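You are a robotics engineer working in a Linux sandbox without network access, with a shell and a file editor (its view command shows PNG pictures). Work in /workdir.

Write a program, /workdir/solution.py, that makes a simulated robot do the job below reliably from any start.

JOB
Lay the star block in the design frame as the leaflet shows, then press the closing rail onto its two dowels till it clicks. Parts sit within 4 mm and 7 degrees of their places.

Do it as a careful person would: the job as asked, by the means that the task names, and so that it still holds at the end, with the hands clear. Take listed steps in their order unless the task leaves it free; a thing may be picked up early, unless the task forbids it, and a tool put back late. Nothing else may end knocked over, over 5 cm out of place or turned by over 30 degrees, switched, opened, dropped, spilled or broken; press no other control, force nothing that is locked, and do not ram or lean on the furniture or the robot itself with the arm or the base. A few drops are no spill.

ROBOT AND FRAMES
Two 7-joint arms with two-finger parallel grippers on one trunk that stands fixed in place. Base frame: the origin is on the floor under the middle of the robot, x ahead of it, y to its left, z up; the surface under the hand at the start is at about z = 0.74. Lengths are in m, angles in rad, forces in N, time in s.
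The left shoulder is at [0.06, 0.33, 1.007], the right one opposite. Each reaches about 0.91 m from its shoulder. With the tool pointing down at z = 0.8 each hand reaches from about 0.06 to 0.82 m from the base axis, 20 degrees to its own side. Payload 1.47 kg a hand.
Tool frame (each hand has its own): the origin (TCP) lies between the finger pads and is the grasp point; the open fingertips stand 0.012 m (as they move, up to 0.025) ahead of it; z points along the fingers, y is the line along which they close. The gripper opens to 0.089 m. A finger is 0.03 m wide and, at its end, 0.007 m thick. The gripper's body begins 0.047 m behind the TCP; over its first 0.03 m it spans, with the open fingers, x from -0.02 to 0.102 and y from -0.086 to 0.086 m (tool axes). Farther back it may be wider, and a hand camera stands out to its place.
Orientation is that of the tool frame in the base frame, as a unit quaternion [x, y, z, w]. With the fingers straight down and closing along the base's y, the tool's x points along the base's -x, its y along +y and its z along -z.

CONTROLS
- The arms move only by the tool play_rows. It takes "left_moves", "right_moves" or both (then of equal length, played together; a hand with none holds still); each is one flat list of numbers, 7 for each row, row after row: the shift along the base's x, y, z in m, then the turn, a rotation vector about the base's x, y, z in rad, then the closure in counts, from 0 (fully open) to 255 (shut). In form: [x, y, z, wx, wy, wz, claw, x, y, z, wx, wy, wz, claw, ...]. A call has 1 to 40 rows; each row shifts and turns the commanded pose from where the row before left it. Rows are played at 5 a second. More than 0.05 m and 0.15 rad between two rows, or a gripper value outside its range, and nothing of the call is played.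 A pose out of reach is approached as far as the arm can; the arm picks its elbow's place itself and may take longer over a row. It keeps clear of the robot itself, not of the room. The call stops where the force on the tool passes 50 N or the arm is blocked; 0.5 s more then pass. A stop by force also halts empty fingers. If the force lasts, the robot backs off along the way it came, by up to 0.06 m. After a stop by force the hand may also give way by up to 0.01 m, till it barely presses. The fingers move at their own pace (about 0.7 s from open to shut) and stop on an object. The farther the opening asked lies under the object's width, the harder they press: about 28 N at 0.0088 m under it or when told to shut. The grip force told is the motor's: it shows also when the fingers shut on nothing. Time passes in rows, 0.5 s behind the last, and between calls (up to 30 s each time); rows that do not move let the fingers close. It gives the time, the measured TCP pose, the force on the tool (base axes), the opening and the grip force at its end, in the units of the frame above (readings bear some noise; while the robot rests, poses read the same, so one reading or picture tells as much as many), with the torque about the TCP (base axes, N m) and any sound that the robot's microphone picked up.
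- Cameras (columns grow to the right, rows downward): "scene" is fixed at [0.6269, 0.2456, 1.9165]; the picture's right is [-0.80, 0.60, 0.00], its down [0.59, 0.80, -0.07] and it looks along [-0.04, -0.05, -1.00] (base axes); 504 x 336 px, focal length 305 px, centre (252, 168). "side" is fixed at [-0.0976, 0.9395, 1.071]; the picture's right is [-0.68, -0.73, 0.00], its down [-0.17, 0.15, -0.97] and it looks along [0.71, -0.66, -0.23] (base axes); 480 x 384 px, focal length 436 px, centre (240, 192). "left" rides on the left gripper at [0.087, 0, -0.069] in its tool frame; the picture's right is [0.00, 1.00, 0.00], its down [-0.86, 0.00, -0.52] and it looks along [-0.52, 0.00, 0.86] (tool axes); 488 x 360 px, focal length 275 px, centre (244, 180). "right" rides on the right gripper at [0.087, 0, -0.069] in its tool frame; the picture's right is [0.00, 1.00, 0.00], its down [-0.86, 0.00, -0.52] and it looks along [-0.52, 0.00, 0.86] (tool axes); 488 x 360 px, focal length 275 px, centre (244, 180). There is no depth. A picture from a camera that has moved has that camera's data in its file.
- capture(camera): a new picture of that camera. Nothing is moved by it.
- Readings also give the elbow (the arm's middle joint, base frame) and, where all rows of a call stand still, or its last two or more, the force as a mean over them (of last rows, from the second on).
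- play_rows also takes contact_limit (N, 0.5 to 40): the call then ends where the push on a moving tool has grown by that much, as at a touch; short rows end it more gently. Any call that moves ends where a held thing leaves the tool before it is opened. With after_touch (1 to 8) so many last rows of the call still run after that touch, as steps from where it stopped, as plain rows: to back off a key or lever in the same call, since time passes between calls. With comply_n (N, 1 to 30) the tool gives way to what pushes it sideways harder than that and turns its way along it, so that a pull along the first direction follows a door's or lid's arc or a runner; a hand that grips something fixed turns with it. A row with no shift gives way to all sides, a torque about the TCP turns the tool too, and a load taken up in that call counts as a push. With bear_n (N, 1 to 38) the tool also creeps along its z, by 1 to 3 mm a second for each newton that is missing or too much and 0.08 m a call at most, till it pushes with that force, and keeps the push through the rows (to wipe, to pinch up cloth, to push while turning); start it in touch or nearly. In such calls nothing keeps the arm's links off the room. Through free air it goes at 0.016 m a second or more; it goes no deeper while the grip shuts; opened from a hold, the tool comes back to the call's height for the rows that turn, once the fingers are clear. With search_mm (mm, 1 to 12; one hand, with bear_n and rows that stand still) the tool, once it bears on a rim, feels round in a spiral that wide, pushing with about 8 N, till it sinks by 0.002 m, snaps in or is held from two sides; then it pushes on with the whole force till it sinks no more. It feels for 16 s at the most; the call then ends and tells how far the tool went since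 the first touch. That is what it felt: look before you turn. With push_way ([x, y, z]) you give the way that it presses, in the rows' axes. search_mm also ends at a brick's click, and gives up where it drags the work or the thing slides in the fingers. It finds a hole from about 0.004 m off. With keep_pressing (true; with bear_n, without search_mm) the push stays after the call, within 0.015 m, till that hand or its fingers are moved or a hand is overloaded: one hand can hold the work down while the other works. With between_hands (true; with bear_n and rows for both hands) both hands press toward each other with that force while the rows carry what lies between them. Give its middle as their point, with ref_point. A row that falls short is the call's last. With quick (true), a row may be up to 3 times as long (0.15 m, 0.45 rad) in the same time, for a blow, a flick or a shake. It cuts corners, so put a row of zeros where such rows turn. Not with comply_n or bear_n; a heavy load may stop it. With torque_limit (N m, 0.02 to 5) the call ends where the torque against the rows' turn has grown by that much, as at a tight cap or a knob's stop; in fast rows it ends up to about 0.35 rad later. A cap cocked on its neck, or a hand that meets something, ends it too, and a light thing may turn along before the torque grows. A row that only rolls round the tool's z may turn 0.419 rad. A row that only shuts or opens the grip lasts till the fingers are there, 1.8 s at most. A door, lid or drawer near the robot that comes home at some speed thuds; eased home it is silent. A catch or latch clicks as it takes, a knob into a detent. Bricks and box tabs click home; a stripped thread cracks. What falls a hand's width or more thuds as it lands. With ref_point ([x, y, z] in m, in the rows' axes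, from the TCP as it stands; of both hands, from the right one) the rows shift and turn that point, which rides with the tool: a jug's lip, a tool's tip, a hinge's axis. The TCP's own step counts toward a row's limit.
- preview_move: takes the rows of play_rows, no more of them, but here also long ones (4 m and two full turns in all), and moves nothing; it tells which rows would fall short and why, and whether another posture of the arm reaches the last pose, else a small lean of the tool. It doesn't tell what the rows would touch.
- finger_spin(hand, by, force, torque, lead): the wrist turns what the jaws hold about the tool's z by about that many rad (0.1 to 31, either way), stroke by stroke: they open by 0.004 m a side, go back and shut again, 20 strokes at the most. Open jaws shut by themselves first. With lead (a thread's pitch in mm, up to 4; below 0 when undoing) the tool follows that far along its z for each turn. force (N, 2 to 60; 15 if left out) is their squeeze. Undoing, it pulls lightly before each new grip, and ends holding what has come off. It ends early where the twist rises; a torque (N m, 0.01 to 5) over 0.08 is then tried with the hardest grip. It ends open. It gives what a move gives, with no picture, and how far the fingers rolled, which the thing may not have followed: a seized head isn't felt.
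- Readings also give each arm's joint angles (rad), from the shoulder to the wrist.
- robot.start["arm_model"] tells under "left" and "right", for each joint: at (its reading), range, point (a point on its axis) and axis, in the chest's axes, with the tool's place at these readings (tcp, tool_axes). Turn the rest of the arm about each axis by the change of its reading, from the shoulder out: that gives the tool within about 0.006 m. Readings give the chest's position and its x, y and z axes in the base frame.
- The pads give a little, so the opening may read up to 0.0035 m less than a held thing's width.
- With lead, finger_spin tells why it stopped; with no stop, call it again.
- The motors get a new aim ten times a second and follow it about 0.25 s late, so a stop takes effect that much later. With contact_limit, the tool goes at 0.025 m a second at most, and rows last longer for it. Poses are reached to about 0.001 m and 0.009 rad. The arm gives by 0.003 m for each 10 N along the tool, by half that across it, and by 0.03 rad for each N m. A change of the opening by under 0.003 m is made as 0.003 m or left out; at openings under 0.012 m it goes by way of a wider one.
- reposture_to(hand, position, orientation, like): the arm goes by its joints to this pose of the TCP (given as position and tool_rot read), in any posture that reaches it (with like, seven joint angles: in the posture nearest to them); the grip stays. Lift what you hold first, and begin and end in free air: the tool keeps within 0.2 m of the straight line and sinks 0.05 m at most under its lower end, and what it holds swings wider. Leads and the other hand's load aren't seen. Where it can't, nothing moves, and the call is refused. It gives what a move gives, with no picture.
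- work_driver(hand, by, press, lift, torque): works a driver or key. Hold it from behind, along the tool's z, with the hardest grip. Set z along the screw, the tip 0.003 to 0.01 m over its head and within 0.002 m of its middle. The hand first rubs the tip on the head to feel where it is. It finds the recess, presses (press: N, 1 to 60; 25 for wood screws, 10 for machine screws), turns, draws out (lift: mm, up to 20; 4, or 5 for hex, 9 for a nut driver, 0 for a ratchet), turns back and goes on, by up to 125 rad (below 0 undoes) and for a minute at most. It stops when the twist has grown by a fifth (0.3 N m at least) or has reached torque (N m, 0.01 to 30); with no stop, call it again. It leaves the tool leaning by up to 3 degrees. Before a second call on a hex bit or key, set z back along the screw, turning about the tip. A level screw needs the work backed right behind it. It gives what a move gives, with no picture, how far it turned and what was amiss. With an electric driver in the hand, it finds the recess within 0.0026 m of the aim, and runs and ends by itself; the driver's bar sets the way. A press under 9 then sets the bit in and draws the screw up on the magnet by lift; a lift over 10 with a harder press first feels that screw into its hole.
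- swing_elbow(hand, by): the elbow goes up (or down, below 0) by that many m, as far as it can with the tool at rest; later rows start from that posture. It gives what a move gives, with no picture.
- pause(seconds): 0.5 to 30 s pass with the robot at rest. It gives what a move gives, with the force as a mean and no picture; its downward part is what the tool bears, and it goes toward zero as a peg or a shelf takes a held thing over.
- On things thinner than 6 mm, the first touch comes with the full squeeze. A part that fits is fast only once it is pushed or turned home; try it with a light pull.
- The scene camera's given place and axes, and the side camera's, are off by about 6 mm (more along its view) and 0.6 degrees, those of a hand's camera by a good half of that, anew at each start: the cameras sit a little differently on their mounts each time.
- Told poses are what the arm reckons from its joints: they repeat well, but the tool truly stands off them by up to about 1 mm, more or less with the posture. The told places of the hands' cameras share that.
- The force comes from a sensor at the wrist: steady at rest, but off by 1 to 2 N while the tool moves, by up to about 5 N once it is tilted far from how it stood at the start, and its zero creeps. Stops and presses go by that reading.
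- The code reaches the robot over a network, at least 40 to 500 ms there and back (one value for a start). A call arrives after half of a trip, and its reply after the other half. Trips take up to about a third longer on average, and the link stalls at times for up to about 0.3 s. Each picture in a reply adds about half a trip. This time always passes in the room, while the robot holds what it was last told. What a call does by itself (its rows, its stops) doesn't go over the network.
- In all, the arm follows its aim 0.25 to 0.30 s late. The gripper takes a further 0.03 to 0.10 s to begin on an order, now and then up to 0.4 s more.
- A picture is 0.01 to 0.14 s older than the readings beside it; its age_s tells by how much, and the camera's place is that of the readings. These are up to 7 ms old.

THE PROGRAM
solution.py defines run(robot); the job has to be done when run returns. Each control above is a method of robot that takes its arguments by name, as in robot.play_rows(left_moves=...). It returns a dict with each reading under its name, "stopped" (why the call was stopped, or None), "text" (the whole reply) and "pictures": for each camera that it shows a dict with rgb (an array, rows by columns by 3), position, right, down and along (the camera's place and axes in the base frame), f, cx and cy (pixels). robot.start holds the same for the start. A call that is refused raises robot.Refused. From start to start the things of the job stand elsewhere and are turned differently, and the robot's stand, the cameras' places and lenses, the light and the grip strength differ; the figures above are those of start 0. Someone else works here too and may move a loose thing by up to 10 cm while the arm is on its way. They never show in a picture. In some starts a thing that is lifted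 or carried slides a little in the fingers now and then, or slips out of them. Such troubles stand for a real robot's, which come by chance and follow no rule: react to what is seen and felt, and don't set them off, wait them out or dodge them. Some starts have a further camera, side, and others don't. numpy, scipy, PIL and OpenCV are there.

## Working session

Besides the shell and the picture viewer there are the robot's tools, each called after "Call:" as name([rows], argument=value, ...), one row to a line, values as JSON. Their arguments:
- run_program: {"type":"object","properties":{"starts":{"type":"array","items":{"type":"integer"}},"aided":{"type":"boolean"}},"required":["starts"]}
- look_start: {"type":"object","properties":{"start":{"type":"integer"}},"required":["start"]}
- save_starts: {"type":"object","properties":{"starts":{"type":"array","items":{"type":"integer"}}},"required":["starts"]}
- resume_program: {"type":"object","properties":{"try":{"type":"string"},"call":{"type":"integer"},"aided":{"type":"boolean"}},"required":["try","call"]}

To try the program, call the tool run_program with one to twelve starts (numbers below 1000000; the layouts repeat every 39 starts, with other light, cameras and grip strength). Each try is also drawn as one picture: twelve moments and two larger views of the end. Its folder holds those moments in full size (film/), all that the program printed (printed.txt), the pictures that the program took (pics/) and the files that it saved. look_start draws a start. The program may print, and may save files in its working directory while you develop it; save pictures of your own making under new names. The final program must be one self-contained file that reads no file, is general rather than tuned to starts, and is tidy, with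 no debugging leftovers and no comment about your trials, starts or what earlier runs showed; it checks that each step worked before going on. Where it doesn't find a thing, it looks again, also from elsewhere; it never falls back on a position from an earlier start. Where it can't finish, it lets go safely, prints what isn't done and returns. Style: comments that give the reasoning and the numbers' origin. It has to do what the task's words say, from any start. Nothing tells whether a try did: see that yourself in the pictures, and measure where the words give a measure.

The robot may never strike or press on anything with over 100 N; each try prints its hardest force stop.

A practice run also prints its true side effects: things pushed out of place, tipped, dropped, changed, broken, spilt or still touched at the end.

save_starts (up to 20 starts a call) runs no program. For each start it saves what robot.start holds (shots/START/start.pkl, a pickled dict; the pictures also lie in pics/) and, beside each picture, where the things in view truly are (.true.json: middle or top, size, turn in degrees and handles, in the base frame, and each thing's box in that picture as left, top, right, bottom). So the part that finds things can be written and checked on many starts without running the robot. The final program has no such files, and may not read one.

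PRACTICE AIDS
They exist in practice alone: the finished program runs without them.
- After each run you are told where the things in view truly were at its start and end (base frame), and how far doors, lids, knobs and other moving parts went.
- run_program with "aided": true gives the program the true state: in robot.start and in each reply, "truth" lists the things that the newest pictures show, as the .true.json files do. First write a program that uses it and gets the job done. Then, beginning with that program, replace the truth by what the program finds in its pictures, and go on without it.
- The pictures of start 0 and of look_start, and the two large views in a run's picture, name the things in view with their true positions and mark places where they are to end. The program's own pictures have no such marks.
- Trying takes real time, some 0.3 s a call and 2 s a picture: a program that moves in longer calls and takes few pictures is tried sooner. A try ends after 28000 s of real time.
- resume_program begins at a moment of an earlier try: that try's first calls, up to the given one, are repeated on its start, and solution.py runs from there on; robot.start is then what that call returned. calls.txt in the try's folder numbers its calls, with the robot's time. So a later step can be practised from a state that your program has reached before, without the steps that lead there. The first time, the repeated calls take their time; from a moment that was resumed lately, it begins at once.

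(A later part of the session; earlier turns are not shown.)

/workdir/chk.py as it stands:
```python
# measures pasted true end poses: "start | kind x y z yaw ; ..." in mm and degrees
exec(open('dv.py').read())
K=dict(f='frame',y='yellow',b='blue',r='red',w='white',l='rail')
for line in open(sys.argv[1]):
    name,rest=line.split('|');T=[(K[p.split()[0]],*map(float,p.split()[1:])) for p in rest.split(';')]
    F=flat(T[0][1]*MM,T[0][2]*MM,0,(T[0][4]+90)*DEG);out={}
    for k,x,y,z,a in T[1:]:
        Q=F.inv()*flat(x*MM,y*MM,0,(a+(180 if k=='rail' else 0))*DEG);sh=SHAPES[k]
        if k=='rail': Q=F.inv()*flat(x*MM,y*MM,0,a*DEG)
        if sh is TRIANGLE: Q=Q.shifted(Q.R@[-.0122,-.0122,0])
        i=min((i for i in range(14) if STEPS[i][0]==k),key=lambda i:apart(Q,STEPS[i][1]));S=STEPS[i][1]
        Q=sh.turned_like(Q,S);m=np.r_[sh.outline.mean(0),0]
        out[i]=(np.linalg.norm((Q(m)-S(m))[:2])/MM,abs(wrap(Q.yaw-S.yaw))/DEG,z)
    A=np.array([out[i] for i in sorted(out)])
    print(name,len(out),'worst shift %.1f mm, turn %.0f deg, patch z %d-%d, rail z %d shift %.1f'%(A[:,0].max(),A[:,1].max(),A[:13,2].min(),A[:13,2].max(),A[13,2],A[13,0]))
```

Call:
run_program(starts=[1202,1203,1204,1205,1206,1207,1208])

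```text
start 1202: the program ran to its end; ended at 500 s after 308 calls; force stops 0; side effects: none; picture: runs/039_start1202/film.png
truly, at the start (base frame, m): design frame middle [0.636, 0.215, 0.755], turned -85.0 degrees; yellow square patch middle [0.653, 0.517, 0.759], turned -85.0 degrees; blue square patch middle [0.389, 0.576, 0.751], turned 162.0 degrees; red triangle patch middle [0.581, 0.008, 0.759], turned -93.0 degrees; white triangle patch middle [0.574, -0.075, 0.759], turned -98.0 degrees; blue square patch middle [0.347, 0.353, 0.751], turned -115.0 degrees; red triangle patch middle [0.656, -0.085, 0.759], turned -2.0 degrees; white triangle patch middle [0.523, -0.163, 0.759], turned 123.0 degrees; blue square patch middle [0.601, 0.612, 0.759], turned 160.0 degrees; red triangle patch middle [0.65, -0.165, 0.759], turned -97.0 degrees; white triangle patch middle [0.666, 0.0, 0.759], turned 173.0 degrees; blue square patch middle [0.587, 0.412, 0.759], turned -139.0 degrees; red triangle patch middle [0.739, -0.158, 0.759], turned 46.0 degrees; white triangle patch middle [0.746, -0.007, 0.759], turned -92.0 degrees; closing rail middle [0.743, 0.52, 0.756], turned -88.0 degrees; doll quilt middle [0.641, -0.332, 0.759], its own corners [[0.617, -0.374, 0.741], [0.552, -0.321, 0.741], [0.773, -0.332, 0.741], [0.725, -0.447, 0.741]], 26% lying open
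truly, at the end (base frame, m): design frame middle [0.636, 0.215, 0.755], turned -85.0 degrees; yellow square patch middle [0.637, 0.215, 0.771], turned -85.0 degrees; blue square patch middle [0.569, 0.273, 0.771], turned 96.0 degrees; red triangle patch middle [0.633, 0.277, 0.771], turned 96.0 degrees; white triangle patch middle [0.645, 0.149, 0.771], turned 95.0 degrees; blue square patch middle [0.58, 0.145, 0.771], turned -175.0 degrees; red triangle patch middle [0.698, 0.22, 0.771], turned 5.0 degrees; white triangle patch middle [0.701, 0.222, 0.771], turned -175.0 degrees; blue square patch middle [0.705, 0.157, 0.77], turned 96.0 degrees; red triangle patch middle [0.641, 0.152, 0.771], turned -85.0 degrees; white triangle patch middle [0.63, 0.28, 0.771], turned -84.0 degrees; blue square patch middle [0.693, 0.285, 0.77], turned -175.0 degrees; red triangle patch middle [0.575, 0.209, 0.771], turned -175.0 degrees; white triangle patch middle [0.573, 0.207, 0.771], turned 6.0 degrees; closing rail middle [0.531, 0.205, 0.767], turned 95.0 degrees; star block square parts board middle [0.653, 0.517, 0.744], turned -88.0 degrees
Done: the star block is laid and the rail has clicked home.

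start 1203: the program ran to its end; ended at 599 s after 324 calls; force stops 0; side effects: none; picture: runs/039_start1203/film.png
truly, at the start (base frame, m): design frame middle [0.621, 0.022, 0.755], turned -88.0 degrees; yellow square patch middle [0.636, 0.305, 0.759], turned -87.0 degrees; blue square patch middle [0.52, 0.472, 0.756], turned 60.0 degrees; red triangle patch middle [0.546, -0.184, 0.759], turned -86.0 degrees; white triangle patch middle [0.484, -0.302, 0.757], turned -105.0 degrees; blue square patch middle [0.551, 0.206, 0.759], turned -175.0 degrees; red triangle patch middle [0.632, -0.267, 0.759], turned 5.0 degrees; white triangle patch middle [0.49, -0.415, 0.757], turned -101.0 degrees; blue square patch middle [0.677, 0.484, 0.751], turned 164.0 degrees; red triangle patch middle [0.7, -0.364, 0.759], turned 70.0 degrees; white triangle patch middle [0.632, -0.181, 0.759], turned 180.0 degrees; blue square patch middle [0.376, 0.129, 0.751], turned -77.0 degrees; red triangle patch middle [0.897, -0.304, 0.752], turned -91.0 degrees; white triangle patch middle [0.712, -0.178, 0.759], turned -85.0 degrees; closing rail middle [0.804, 0.329, 0.754], turned 137.0 degrees; star block triangle parts board middle [0.633, -0.265, 0.744], turned -88.0 degrees
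truly, at the end (base frame, m): design frame middle [0.621, 0.022, 0.755], turned -89.0 degrees; yellow square patch middle [0.622, 0.022, 0.771], turned -89.0 degrees; blue square patch middle [0.561, -0.044, 0.771], turned 1.0 degrees; red triangle patch middle [0.623, -0.042, 0.771], turned -89.0 degrees; white triangle patch middle [0.619, 0.087, 0.771], turned -89.0 degrees; blue square patch middle [0.683, 0.087, 0.77], turned -179.0 degrees; red triangle patch middle [0.683, 0.023, 0.771], turned 1.0 degrees; white triangle patch middle [0.625, -0.044, 0.771], turned 91.0 degrees; blue square patch middle [0.558, 0.085, 0.77], turned 91.0 degrees; red triangle patch middle [0.622, 0.085, 0.771], turned 91.0 degrees; white triangle patch middle [0.685, 0.025, 0.771], turned -179.0 degrees; blue square patch middle [0.686, -0.04, 0.77], turned -179.0 degrees; red triangle patch middle [0.559, 0.022, 0.771], turned -180.0 degrees; white triangle patch middle [0.558, 0.018, 0.771], turned 1.0 degrees; closing rail middle [0.515, 0.019, 0.767], turned 91.0 degrees; doll quilt middle [0.641, -0.532, 0.759], its own corners [[0.617, -0.574, 0.741], [0.552, -0.521, 0.741], [0.773, -0.532, 0.741], [0.725, -0.647, 0.741]], 26% lying open
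Looking again: the blue part has moved.
Looking again: no rail part is to be seen within reach.
Done: the star block is laid and the rail has clicked home.

start 1204: the program ran to its end; ended at 519 s after 306 calls; force stops 0; side effects: none; picture: runs/039_start1204/film.png
truly, at the start (base frame, m): design frame middle [0.607, 0.215, 0.755], turned -84.0 degrees; yellow square patch middle [0.627, 0.529, 0.759], turned -86.0 degrees; blue square patch middle [0.462, 0.551, 0.756], turned -122.0 degrees; red triangle patch middle [0.556, 0.01, 0.759], turned -85.0 degrees; white triangle patch middle [0.561, -0.073, 0.759], turned -90.0 degrees; blue square patch middle [0.549, 0.458, 0.759], turned -5.0 degrees; red triangle patch middle [0.644, -0.071, 0.759], turned 6.0 degrees; white triangle patch middle [0.417, -0.204, 0.752], turned -143.0 degrees; blue square patch middle [0.512, 0.689, 0.756], turned 149.0 degrees; red triangle patch middle [0.648, -0.151, 0.759], turned -89.0 degrees; white triangle patch middle [0.642, 0.015, 0.759], turned -179.0 degrees; blue square patch middle [0.454, 0.425, 0.751], turned -100.0 degrees; red triangle patch middle [0.855, -0.033, 0.752], turned 99.0 degrees; white triangle patch middle [0.722, 0.019, 0.759], turned -84.0 degrees; closing rail middle [0.731, 0.657, 0.756], turned 152.0 degrees; star block triangle parts board middle [0.645, -0.07, 0.744], turned -87.0 degrees
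truly, at the end (base frame, m): design frame middle [0.607, 0.215, 0.755], turned -84.0 degrees; yellow square patch middle [0.609, 0.215, 0.771], turned -83.0 degrees; blue square patch middle [0.552, 0.144, 0.77], turned -174.0 degrees; red triangle patch middle [0.67, 0.22, 0.771], turned 6.0 degrees; white triangle patch middle [0.616, 0.15, 0.771], turned 96.0 degrees; blue square patch middle [0.539, 0.272, 0.771], turned 6.0 degrees; red triangle patch middle [0.602, 0.277, 0.771], turned 96.0 degrees; white triangle patch middle [0.6, 0.279, 0.771], turned -84.0 degrees; blue square patch middle [0.663, 0.285, 0.771], turned 96.0 degrees; red triangle patch middle [0.613, 0.15, 0.771], turned -84.0 degrees; white triangle patch middle [0.672, 0.222, 0.771], turned -174.0 degrees; blue square patch middle [0.677, 0.159, 0.77], turned -174.0 degrees; red triangle patch middle [0.547, 0.209, 0.771], turned -174.0 degrees; white triangle patch middle [0.545, 0.206, 0.771], turned 7.0 degrees; closing rail middle [0.502, 0.204, 0.767], turned 96.0 degrees; star block square parts board middle [0.627, 0.529, 0.744], turned -89.0 degrees
Looking again: the white part has moved.
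Done: the star block is laid and the rail has clicked home.

start 1205: the program ran to its end; ended at 467 s after 299 calls; force stops 0; side effects: none; picture: runs/039_start1205/film.png
truly, at the start (base frame, m): design frame middle [0.593, 0.162, 0.755], turned -87.0 degrees; yellow square patch middle [0.59, 0.468, 0.759], turned -89.0 degrees; blue square patch middle [0.486, 0.426, 0.759], turned -93.0 degrees; red triangle patch middle [0.398, -0.014, 0.752], turned -49.0 degrees; white triangle patch middle [0.4, -0.132, 0.752], turned 94.0 degrees; blue square patch middle [0.35, 0.552, 0.751], turned -66.0 degrees; red triangle patch middle [0.585, -0.116, 0.759], turned 3.0 degrees; white triangle patch middle [0.504, -0.199, 0.759], turned 92.0 degrees; blue square patch middle [0.557, 0.634, 0.756], turned 49.0 degrees; red triangle patch middle [0.585, -0.196, 0.759], turned -92.0 degrees; white triangle patch middle [0.587, -0.03, 0.759], turned 178.0 degrees; blue square patch middle [0.634, 0.355, 0.759], turned -72.0 degrees; red triangle patch middle [0.777, -0.121, 0.752], turned 21.0 degrees; white triangle patch middle [0.668, -0.03, 0.759], turned -87.0 degrees; closing rail middle [0.766, 0.486, 0.754], turned -25.0 degrees; star block triangle parts board middle [0.586, -0.115, 0.744], turned -90.0 degrees
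truly, at the end (base frame, m): design frame middle [0.593, 0.162, 0.755], turned -87.0 degrees; yellow square patch middle [0.594, 0.163, 0.771], turned -87.0 degrees; blue square patch middle [0.526, 0.223, 0.771], turned -87.0 degrees; red triangle patch middle [0.655, 0.164, 0.771], turned 3.0 degrees; white triangle patch middle [0.599, 0.097, 0.771], turned 93.0 degrees; blue square patch middle [0.534, 0.094, 0.77], turned -87.0 degrees; red triangle patch middle [0.591, 0.224, 0.771], turned 93.0 degrees; white triangle patch middle [0.657, 0.167, 0.771], turned -177.0 degrees; blue square patch middle [0.66, 0.102, 0.77], turned 3.0 degrees; red triangle patch middle [0.596, 0.099, 0.771], turned -87.0 degrees; white triangle patch middle [0.588, 0.228, 0.771], turned -87.0 degrees; blue square patch middle [0.652, 0.23, 0.77], turned -87.0 degrees; red triangle patch middle [0.531, 0.159, 0.771], turned -177.0 degrees; white triangle patch middle [0.53, 0.157, 0.771], turned 3.0 degrees; closing rail middle [0.487, 0.156, 0.767], turned -87.0 degrees; star block square parts board middle [0.59, 0.468, 0.744], turned -92.0 degrees
Done: the star block is laid and the rail has clicked home.

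start 1206: the program ran to its end; ended at 535 s after 308 calls; force stops 0; side effects: none; picture: runs/039_start1206/film.png
truly, at the start (base frame, m): design frame middle [0.605, 0.113, 0.755], turned -84.0 degrees; yellow square patch middle [0.586, 0.405, 0.759], turned -87.0 degrees; blue square patch middle [0.362, 0.306, 0.751], turned -19.0 degrees; red triangle patch middle [0.374, -0.044, 0.752], turned -73.0 degrees; white triangle patch middle [0.31, -0.147, 0.752], turned 115.0 degrees; blue square patch middle [0.371, 0.172, 0.751], turned 28.0 degrees; red triangle patch middle [0.607, -0.183, 0.759], turned 0.0 degrees; white triangle patch middle [0.523, -0.262, 0.759], turned 89.0 degrees; blue square patch middle [0.408, 0.394, 0.751], turned 93.0 degrees; red triangle patch middle [0.718, -0.296, 0.759], turned -17.0 degrees; white triangle patch middle [0.614, -0.097, 0.759], turned 175.0 degrees; blue square patch middle [0.601, 0.307, 0.759], turned -102.0 degrees; red triangle patch middle [0.735, -0.21, 0.761], turned 162.0 degrees; white triangle patch middle [0.694, -0.101, 0.759], turned -90.0 degrees; closing rail middle [0.745, 0.418, 0.748], turned -98.0 degrees; star block triangle parts board middle [0.609, -0.181, 0.744], turned -93.0 degrees
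truly, at the end (base frame, m): design frame middle [0.605, 0.113, 0.755], turned -84.0 degrees; yellow square patch middle [0.605, 0.112, 0.771], turned -85.0 degrees; blue square patch middle [0.536, 0.17, 0.771], turned -84.0 degrees; red triangle patch middle [0.668, 0.117, 0.771], turned 6.0 degrees; white triangle patch middle [0.67, 0.12, 0.771], turned -174.0 degrees; blue square patch middle [0.674, 0.055, 0.77], turned 5.0 degrees; red triangle patch middle [0.601, 0.175, 0.771], turned 96.0 degrees; white triangle patch middle [0.613, 0.048, 0.771], turned 95.0 degrees; blue square patch middle [0.55, 0.043, 0.771], turned 5.0 degrees; red triangle patch middle [0.611, 0.05, 0.771], turned -85.0 degrees; white triangle patch middle [0.599, 0.177, 0.771], turned -84.0 degrees; blue square patch middle [0.662, 0.183, 0.771], turned -84.0 degrees; red triangle patch middle [0.544, 0.109, 0.771], turned -174.0 degrees; white triangle patch middle [0.542, 0.104, 0.771], turned 5.0 degrees; closing rail middle [0.5, 0.103, 0.767], turned -84.0 degrees; doll quilt middle [0.591, -0.432, 0.759], its own corners [[0.567, -0.474, 0.741], [0.502, -0.421, 0.741], [0.723, -0.432, 0.741], [0.675, -0.547, 0.741]], 26% lying open
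Looking again: the red part has moved.
Done: the star block is laid and the rail has clicked home.

start 1207: the program ran to its end; ended at 484 s after 305 calls; force stops 0; side effects: none; picture: runs/039_start1207/film.png
truly, at the start (base frame, m): design frame middle [0.603, 0.059, 0.755], turned -90.0 degrees; yellow square patch middle [0.597, 0.354, 0.759], turned -86.0 degrees; blue square patch middle [0.64, 0.551, 0.751], turned 17.0 degrees; red triangle patch middle [0.38, -0.019, 0.752], turned 125.0 degrees; white triangle patch middle [0.432, -0.224, 0.752], turned 5.0 degrees; blue square patch middle [0.406, 0.127, 0.751], turned 43.0 degrees; red triangle patch middle [0.616, -0.217, 0.759], turned 3.0 degrees; white triangle patch middle [0.536, -0.3, 0.759], turned 92.0 degrees; blue square patch middle [0.505, 0.247, 0.759], turned 74.0 degrees; red triangle patch middle [0.616, -0.298, 0.759], turned -92.0 degrees; white triangle patch middle [0.619, -0.132, 0.759], turned 178.0 degrees; blue square patch middle [0.648, 0.239, 0.759], turned -18.0 degrees; red triangle patch middle [0.746, -0.296, 0.759], turned -112.0 degrees; white triangle patch middle [0.699, -0.132, 0.759], turned -87.0 degrees; closing rail middle [0.403, 0.325, 0.753], turned 5.0 degrees; star block triangle parts board middle [0.617, -0.216, 0.744], turned -90.0 degrees
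truly, at the end (base frame, m): design frame middle [0.603, 0.06, 0.755], turned -90.0 degrees; yellow square patch middle [0.604, 0.06, 0.77], turned -90.0 degrees; blue square patch middle [0.666, 0.123, 0.771], turned 1.0 degrees; red triangle patch middle [0.605, 0.122, 0.771], turned 90.0 degrees; white triangle patch middle [0.602, 0.125, 0.771], turned -90.0 degrees; blue square patch middle [0.667, -0.005, 0.771], turned 0.0 degrees; red triangle patch middle [0.665, 0.059, 0.771], turned 0.0 degrees; white triangle patch middle [0.605, -0.006, 0.771], turned 90.0 degrees; blue square patch middle [0.54, 0.123, 0.771], turned 90.0 degrees; red triangle patch middle [0.603, -0.003, 0.771], turned -90.0 degrees; white triangle patch middle [0.668, 0.061, 0.771], turned -180.0 degrees; blue square patch middle [0.54, -0.004, 0.771], turned -90.0 degrees; red triangle patch middle [0.542, 0.06, 0.771], turned 180.0 degrees; white triangle patch middle [0.539, 0.057, 0.771], turned 0.0 degrees; closing rail middle [0.497, 0.059, 0.767], turned -90.0 degrees; doll quilt middle [0.591, -0.482, 0.759], its own corners [[0.567, -0.524, 0.741], [0.502, -0.471, 0.741], [0.723, -0.482, 0.741], [0.675, -0.597, 0.741]], 26% lying open
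Done: the star block is laid and the rail has clicked home.

start 1208: the program ran to its end; ended at 543 s after 332 calls; force stops 0; side effects: none; picture: runs/039_start1208/film.png
truly, at the start (base frame, m): design frame middle [0.658, 0.126, 0.755], turned -82.0 degrees; yellow square patch middle [0.65, 0.438, 0.759], turned -95.0 degrees; blue square patch middle [0.405, 0.52, 0.751], turned -158.0 degrees; red triangle patch middle [0.595, -0.087, 0.759], turned -95.0 degrees; white triangle patch middle [0.585, -0.169, 0.759], turned -100.0 degrees; blue square patch middle [0.535, 0.402, 0.759], turned 37.0 degrees; red triangle patch middle [0.667, -0.182, 0.759], turned -4.0 degrees; white triangle patch middle [0.522, -0.301, 0.758], turned 145.0 degrees; blue square patch middle [0.725, 0.511, 0.759], turned -103.0 degrees; red triangle patch middle [0.657, -0.262, 0.759], turned -99.0 degrees; white triangle patch middle [0.68, -0.097, 0.759], turned 171.0 degrees; blue square patch middle [0.639, 0.356, 0.759], turned -100.0 degrees; red triangle patch middle [0.815, -0.297, 0.751], turned -59.0 degrees; white triangle patch middle [0.759, -0.107, 0.759], turned -94.0 degrees; closing rail middle [0.826, 0.429, 0.754], turned -13.0 degrees; star block triangle parts board middle [0.668, -0.181, 0.744], turned -97.0 degrees
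truly, at the end (base frame, m): design frame middle [0.658, 0.126, 0.755], turned -82.0 degrees; yellow square patch middle [0.659, 0.126, 0.771], turned -82.0 degrees; blue square patch middle [0.588, 0.181, 0.771], turned -172.0 degrees; red triangle patch middle [0.72, 0.134, 0.771], turned 8.0 degrees; white triangle patch middle [0.722, 0.138, 0.771], turned -171.0 degrees; blue square patch middle [0.712, 0.199, 0.771], turned 8.0 degrees; red triangle patch middle [0.651, 0.189, 0.771], turned 98.0 degrees; white triangle patch middle [0.668, 0.062, 0.771], turned 98.0 degrees; blue square patch middle [0.73, 0.072, 0.771], turned -172.0 degrees; red triangle patch middle [0.666, 0.064, 0.771], turned -81.0 degrees; white triangle patch middle [0.648, 0.19, 0.771], turned -82.0 degrees; blue square patch middle [0.605, 0.054, 0.77], turned -172.0 degrees; red triangle patch middle [0.597, 0.118, 0.771], turned -172.0 degrees; white triangle patch middle [0.595, 0.115, 0.771], turned 8.0 degrees; closing rail middle [0.553, 0.111, 0.767], turned -82.0 degrees
Looking again: the red part has moved.
Done: the star block is laid and the rail has clicked home.
```

```bash
cd /workdir && cat > e39.txt <<'EOF'
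1202|f 636 215 755 -85;y 637 215 771 -85;b 569 273 771 96;r 633 277 771 96;w 645 149 771 95;b 580 145 771 -175;r 698 220 771 5;w 701 222 771 -175;b 705 157 770 96;r 641 152 771 -85;w 630 280 771 -84;b 693 285 770 -175;r 575 209 771 -175;w 573 207 771 6;l 531 205 767 95
1203|f 621 22 755 -89;y 622 22 771 -89;b 561 -44 771 1;r 623 -42 771 -89;w 619 87 771 -89;b 683 87 770 -179;r 683 23 771 1;w 625 -44 771 91;b 558 85 770 91;r 622 85 771 91;w 685 25 771 -179;b 686 -40 770 -179;r 559 22 771 -180;w 558 18 771 1;l 515 19 767 91
1204|f 607 215 755 -84;y 609 215 771 -83;b 552 144 770 -174;r 670 220 771 6;w 616 150 771 96;b 539 272 771 6;r 602 277 771 96;w 600 279 771 -84;b 663 285 771 96;r 613 150 771 -84;w 672 222 771 -174;b 677 159 770 -174;r 547 209 771 -174;w 545 206 771 7;l 502 204 767 96
1205|f 593 162 755 -87;y 594 163 771 -87;b 526 223 771 -87;r 655 164 771 3;w 599 97 771 93;b 534 94 770 -87;r 591 224 771 93;w 657 167 771 -177;b 660 102 770 3;r 596 99 771 -87;w 588 228 771 -87;b 652 230 770 -87;r 531 159 771 -177;w 530 157 771 3;l 487 156 767 -87
1206|f 605 113 755 -84;y 605 112 771 -85;b 536 170 771 -84;r 668 117 771 6;w 670 120 771 -174;b 674 55 770 5;r 601 175 771 96;w 613 48 771 95;b 550 43 771 5;r 611 50 771 -85;w 599 177 771 -84;b 662 183 771 -84;r 544 109 771 -174;w 542 104 771 5;l 500 103 767 -84
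1207|f 603 60 755 -90;y 604 60 770 -90;b 666 123 771 1;r 605 122 771 90;w 602 125 771 -90;b 667 -5 771 0;r 665 59 771 0;w 605 -6 771 90;b 540 123 771 90;r 603 -3 771 -90;w 668 61 771 -180;b 540 -4 771 -90;r 542 60 771 180;w 539 57 771 0;l 497 59 767 -90
1208|f 658 126 755 -82;y 659 126 771 -82;b 588 181 771 -172;r 720 134 771 8;w 722 138 771 -171;b 712 199 771 8;r 651 189 771 98;w 668 62 771 98;b 730 72 771 -172;r 666 64 771 -81;w 648 190 771 -82;b 605 54 770 -172;r 597 118 771 -172;w 595 115 771 8;l 553 111 767 -82
EOF
python3 chk.py e39.txt
echo; for f in e35.txt e37.txt; do python3 chk.py $f; done
echo; ls -d runs/*_start11[7-9]? runs/*_start120? | tr '\n' ' '
echo; grep -H . runs/03[5789]_start1[12]*/printed.txt | grep -v 'Done:' | sed 's#runs/##; s#/printed.txt##'
echo; grep -l 'Done:' runs/03[5789]_start1[12]*/printed.txt | wc -l
cmp solution.py final_a.py && echo same; grep -nE 'open\(|truth|pickle|imwrite|\.save\(|debug|DEBUG' solution.py; sed -n 1,40p solution.py
```

```text
1202 14 worst shift 3.0 mm, turn 1 deg, patch z 770-771, rail z 767 shift 0.8
1203 14 worst shift 2.8 mm, turn 1 deg, patch z 770-771, rail z 767 shift 1.2
1204 14 worst shift 2.7 mm, turn 1 deg, patch z 770-771, rail z 767 shift 0.1
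1205 14 worst shift 1.8 mm, turn 0 deg, patch z 770-771, rail z 767 shift 0.6
1206 14 worst shift 2.1 mm, turn 1 deg, patch z 770-771, rail z 767 shift 1.1
1207 14 worst shift 2.1 mm, turn 1 deg, patch z 770-771, rail z 767 shift 1.0
1208 14 worst shift 2.2 mm, turn 1 deg, patch z 770-771, rail z 767 shift 0.4

1170 14 worst shift 2.4 mm, turn 1 deg, patch z 770-771, rail z 767 shift 0.5
1171 14 worst shift 2.5 mm, turn 1 deg, patch z 770-771, rail z 767 shift 0.9
1172 14 worst shift 2.6 mm, turn 1 deg, patch z 770-771, rail z 767 shift 0.3
1173 14 worst shift 2.4 mm, turn 1 deg, patch z 770-771, rail z 767 shift 0.8
1174 14 worst shift 2.1 mm, turn 1 deg, patch z 770-771, rail z 767 shift 0.3
1175 14 worst shift 1.8 mm, turn 1 deg, patch z 770-771, rail z 767 shift 0.6
1176 14 worst shift 2.4 mm, turn 1 deg, patch z 770-771, rail z 767 shift 0.8
1177 14 worst shift 3.2 mm, turn 1 deg, patch z 770-771, rail z 767 shift 1.2
1178 14 worst shift 2.0 mm, turn 1 deg, patch z 771-771, rail z 767 shift 0.5
1179 14 worst shift 2.1 mm, turn 1 deg, patch z 770-771, rail z 767 shift 0.6
1180 14 worst shift 2.9 mm, turn 1 deg, patch z 770-771, rail z 767 shift 0.7
1181 14 worst shift 1.8 mm, turn 1 deg, patch z 770-771, rail z 767 shift 1.4
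1182 14 worst shift 2.6 mm, turn 1 deg, patch z 770-771, rail z 767 shift 0.6
1183 14 worst shift 2.6 mm, turn 1 deg, patch z 770-771, rail z 767 shift 0.1
1184 14 worst shift 2.9 mm, turn 2 deg, patch z 771-771, rail z 767 shift 0.9
1185 14 worst shift 1.8 mm, turn 1 deg, patch z 770-771, rail z 767 shift 0.6
1186 14 worst shift 3.0 mm, turn 0 deg, patch z 770-771, rail z 767 shift 0.3
1187 14 worst shift 2.1 mm, turn 1 deg, patch z 770-771, rail z 767 shift 0.3
1188 14 worst shift 2.5 mm, turn 1 deg, patch z 770-771, rail z 767 shift 0.7
1189 14 worst shift 2.7 mm, turn 1 deg, patch z 770-771, rail z 767 shift 0.4
1190 14 worst shift 2.6 mm, turn 1 deg, patch z 770-771, rail z 767 shift 0.5
1191 14 worst shift 2.5 mm, turn 1 deg, patch z 770-771, rail z 767 shift 0.6
1192 14 worst shift 2.4 mm, turn 1 deg, patch z 770-771, rail z 767 shift 0.8
1193 14 worst shift 1.6 mm, turn 1 deg, patch z 770-771, rail z 767 shift 0.4

runs/035_start1170 runs/035_start1171 runs/035_start1172 runs/035_start1173 runs/035_start1174 runs/035_start1175 runs/035_start1176 runs/035_start1177 runs/035_start1178 runs/035_start1179 runs/035_start1180 runs/035_start1181 runs/036_start1178 runs/036_start1179 runs/036_start1180 runs/037_start1182 runs/037_start1183 runs/037_start1184 runs/037_start1185 runs/037_start1186 runs/037_start1187 runs/037_start1188 runs/037_start1189 runs/037_start1190 runs/037_start1191 runs/037_start1192 runs/037_start1193 runs/038_start1194 runs/038_start1195 runs/038_start1196 runs/038_start1197 runs/038_start1198 runs/038_start1199 runs/038_start1200 runs/038_start1201 runs/039_start1202 runs/039_start1203 runs/039_start1204 runs/039_start1205 runs/039_start1206 runs/039_start1207 runs/039_start1208 
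035_start1170:Looking again: the red part has moved.
035_start1172:Looking again: the red part has moved.
035_start1172:Looking again: stopped in row 3 (left hand): the held thing left the tool; the commanded pose is now the measured one.
035_start1176:Looking again: the white part has moved.
035_start1177:Looking again: the white part has moved.
035_start1177:Looking again: the rail does not go onto its dowels.
035_start1178:Looking again: no red part is to be seen within reach.
035_start1178:Looking again: no rail part is to be seen within reach.
035_start1178:Looking again: the rail part has moved.
035_start1178:Looking again: no rail part is to be seen within reach.
035_start1179:Looking again: the red part does not lie in its place.
035_start1180:Looking again: no blue part is to be seen within reach.
035_start1181:Looking again: the yellow part has moved.
037_start1183:Looking again: the blue part has moved.
037_start1183:Looking again: stopped in row 5 (left hand): the held thing left the tool; the commanded pose is now the measured one.
037_start1184:Looking again: the white part has moved.
037_start1185:Looking again: the part is not where it should be in the fingers.
037_start1187:Looking again: stopped in row 5 (left hand): the held thing left the tool; the commanded pose is now the measured one.
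037_start1187:Looking again: stopped in row 8 (left hand): the held thing left the tool; the commanded pose is now the measured one.
037_start1188:Looking again: the blue part has moved.
037_start1188:Looking again: the part is not where it should be in the fingers.
037_start1188:Looking again: stopped in row 4 (left hand): the held thing left the tool; the commanded pose is now the measured one.
037_start1189:Looking again: the blue part has moved.
037_start1191:Looking again: stopped in row 10 (left hand): the held thing left the tool; the commanded pose is now the measured one.
037_start1191:Looking again: the white part has moved.
038_start1195:Looking again: the red part has moved.
038_start1197:Looking again: the red part does not go into its place.
038_start1198:Looking again: no rail part is to be seen within reach.
038_start1198:Looking again: no rail part is to be seen within reach.
038_start1199:Looking again: stopped in row 4 (right hand): the held thing left the tool; the commanded pose is now the measured one.
038_start1200:Looking again: the blue part has moved.
039_start1203:Looking again: the blue part has moved.
039_start1203:Looking again: no rail part is to be seen within reach.
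039_start1204:Looking again: the white part has moved.
039_start1206:Looking again: the red part has moved.
039_start1208:Looking again: the red part has moved.

39
same
"""Lays the friendship star block in its design frame and presses the closing rail home.

Everything is found with the two hand cameras. They give no depth, so the known shapes of
the kit are fitted to the pictures' colours and edges. The job goes like this:

1. Survey the table for the frame, the leaflet and the parts.
2. Calibrate each hand's camera on the frame.
3. Row by row, as the leaflet shows: take a patch by its knob, measure it in the fingers
   together with the frame, lower it by touch, slide it home and check it in a picture.
4. Put the rail onto its dowels, press it until it clicks, and check the whole block.

A step that fails its check raises Setback. The hands are then emptied, the robot looks
again, and the job goes on from what is seen to be done.
"""

import contextlib
import itertools

import cv2
import numpy as np
from scipy.optimize import least_squares
from scipy.spatial.transform import Rotation

MM, DEG = 1e-3, np.pi / 180
UP = np.array([0.0, 0.0, 1.0])
TABLE_Z = 0.74


# ---------------------------------------------------------------- geometry

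def wrap(angle):
    return (angle + np.pi) % (2 * np.pi) - np.pi


def unit(v):
    return v / np.linalg.norm(v)


def rot(vector):
    return cv2.Rodrigues(np.array(vector, float))[0]
```

View /workdir/runs/039_start1208/film.png

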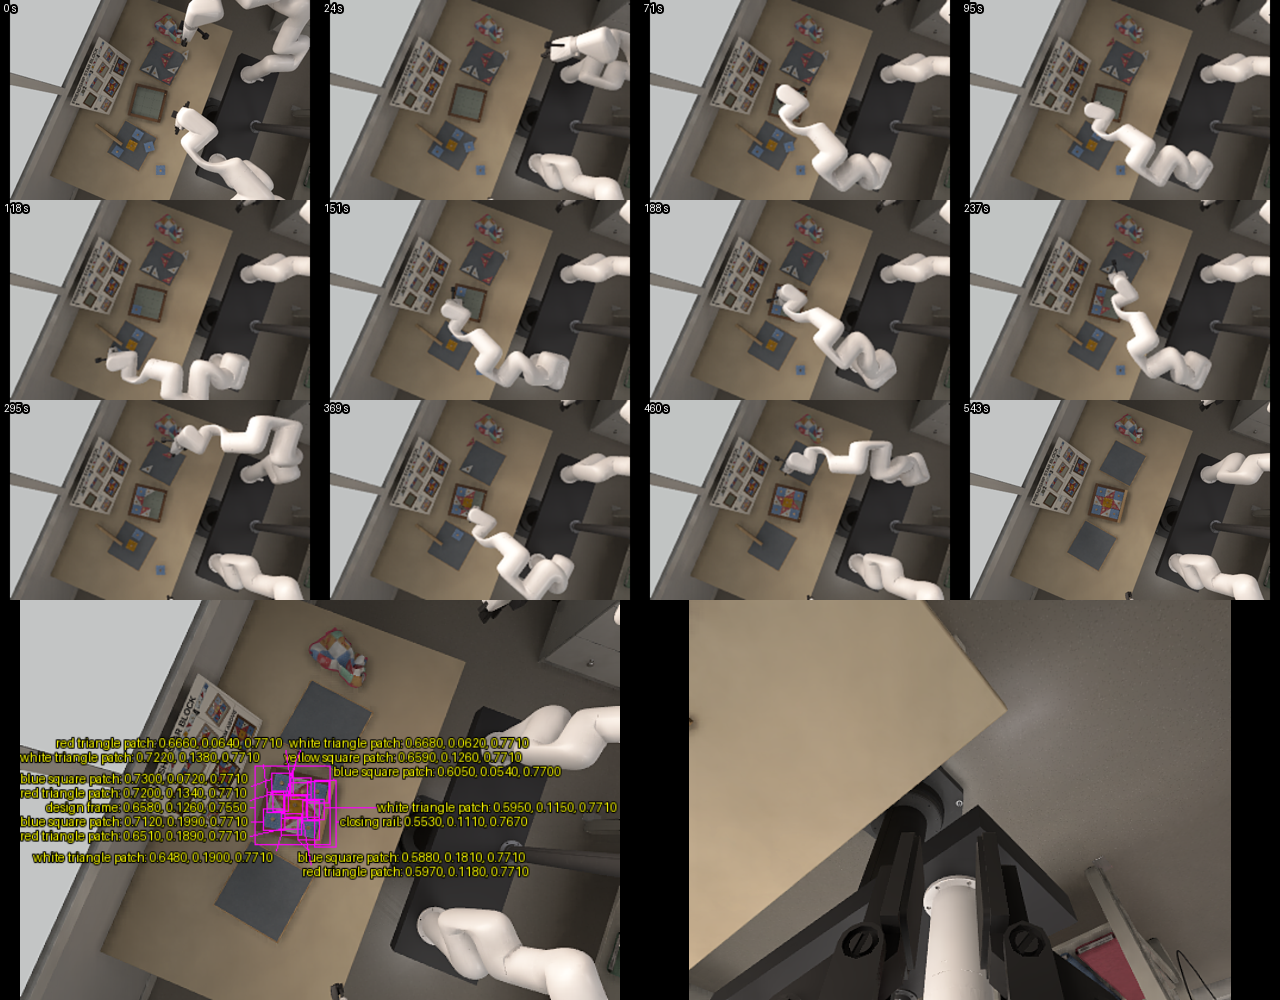

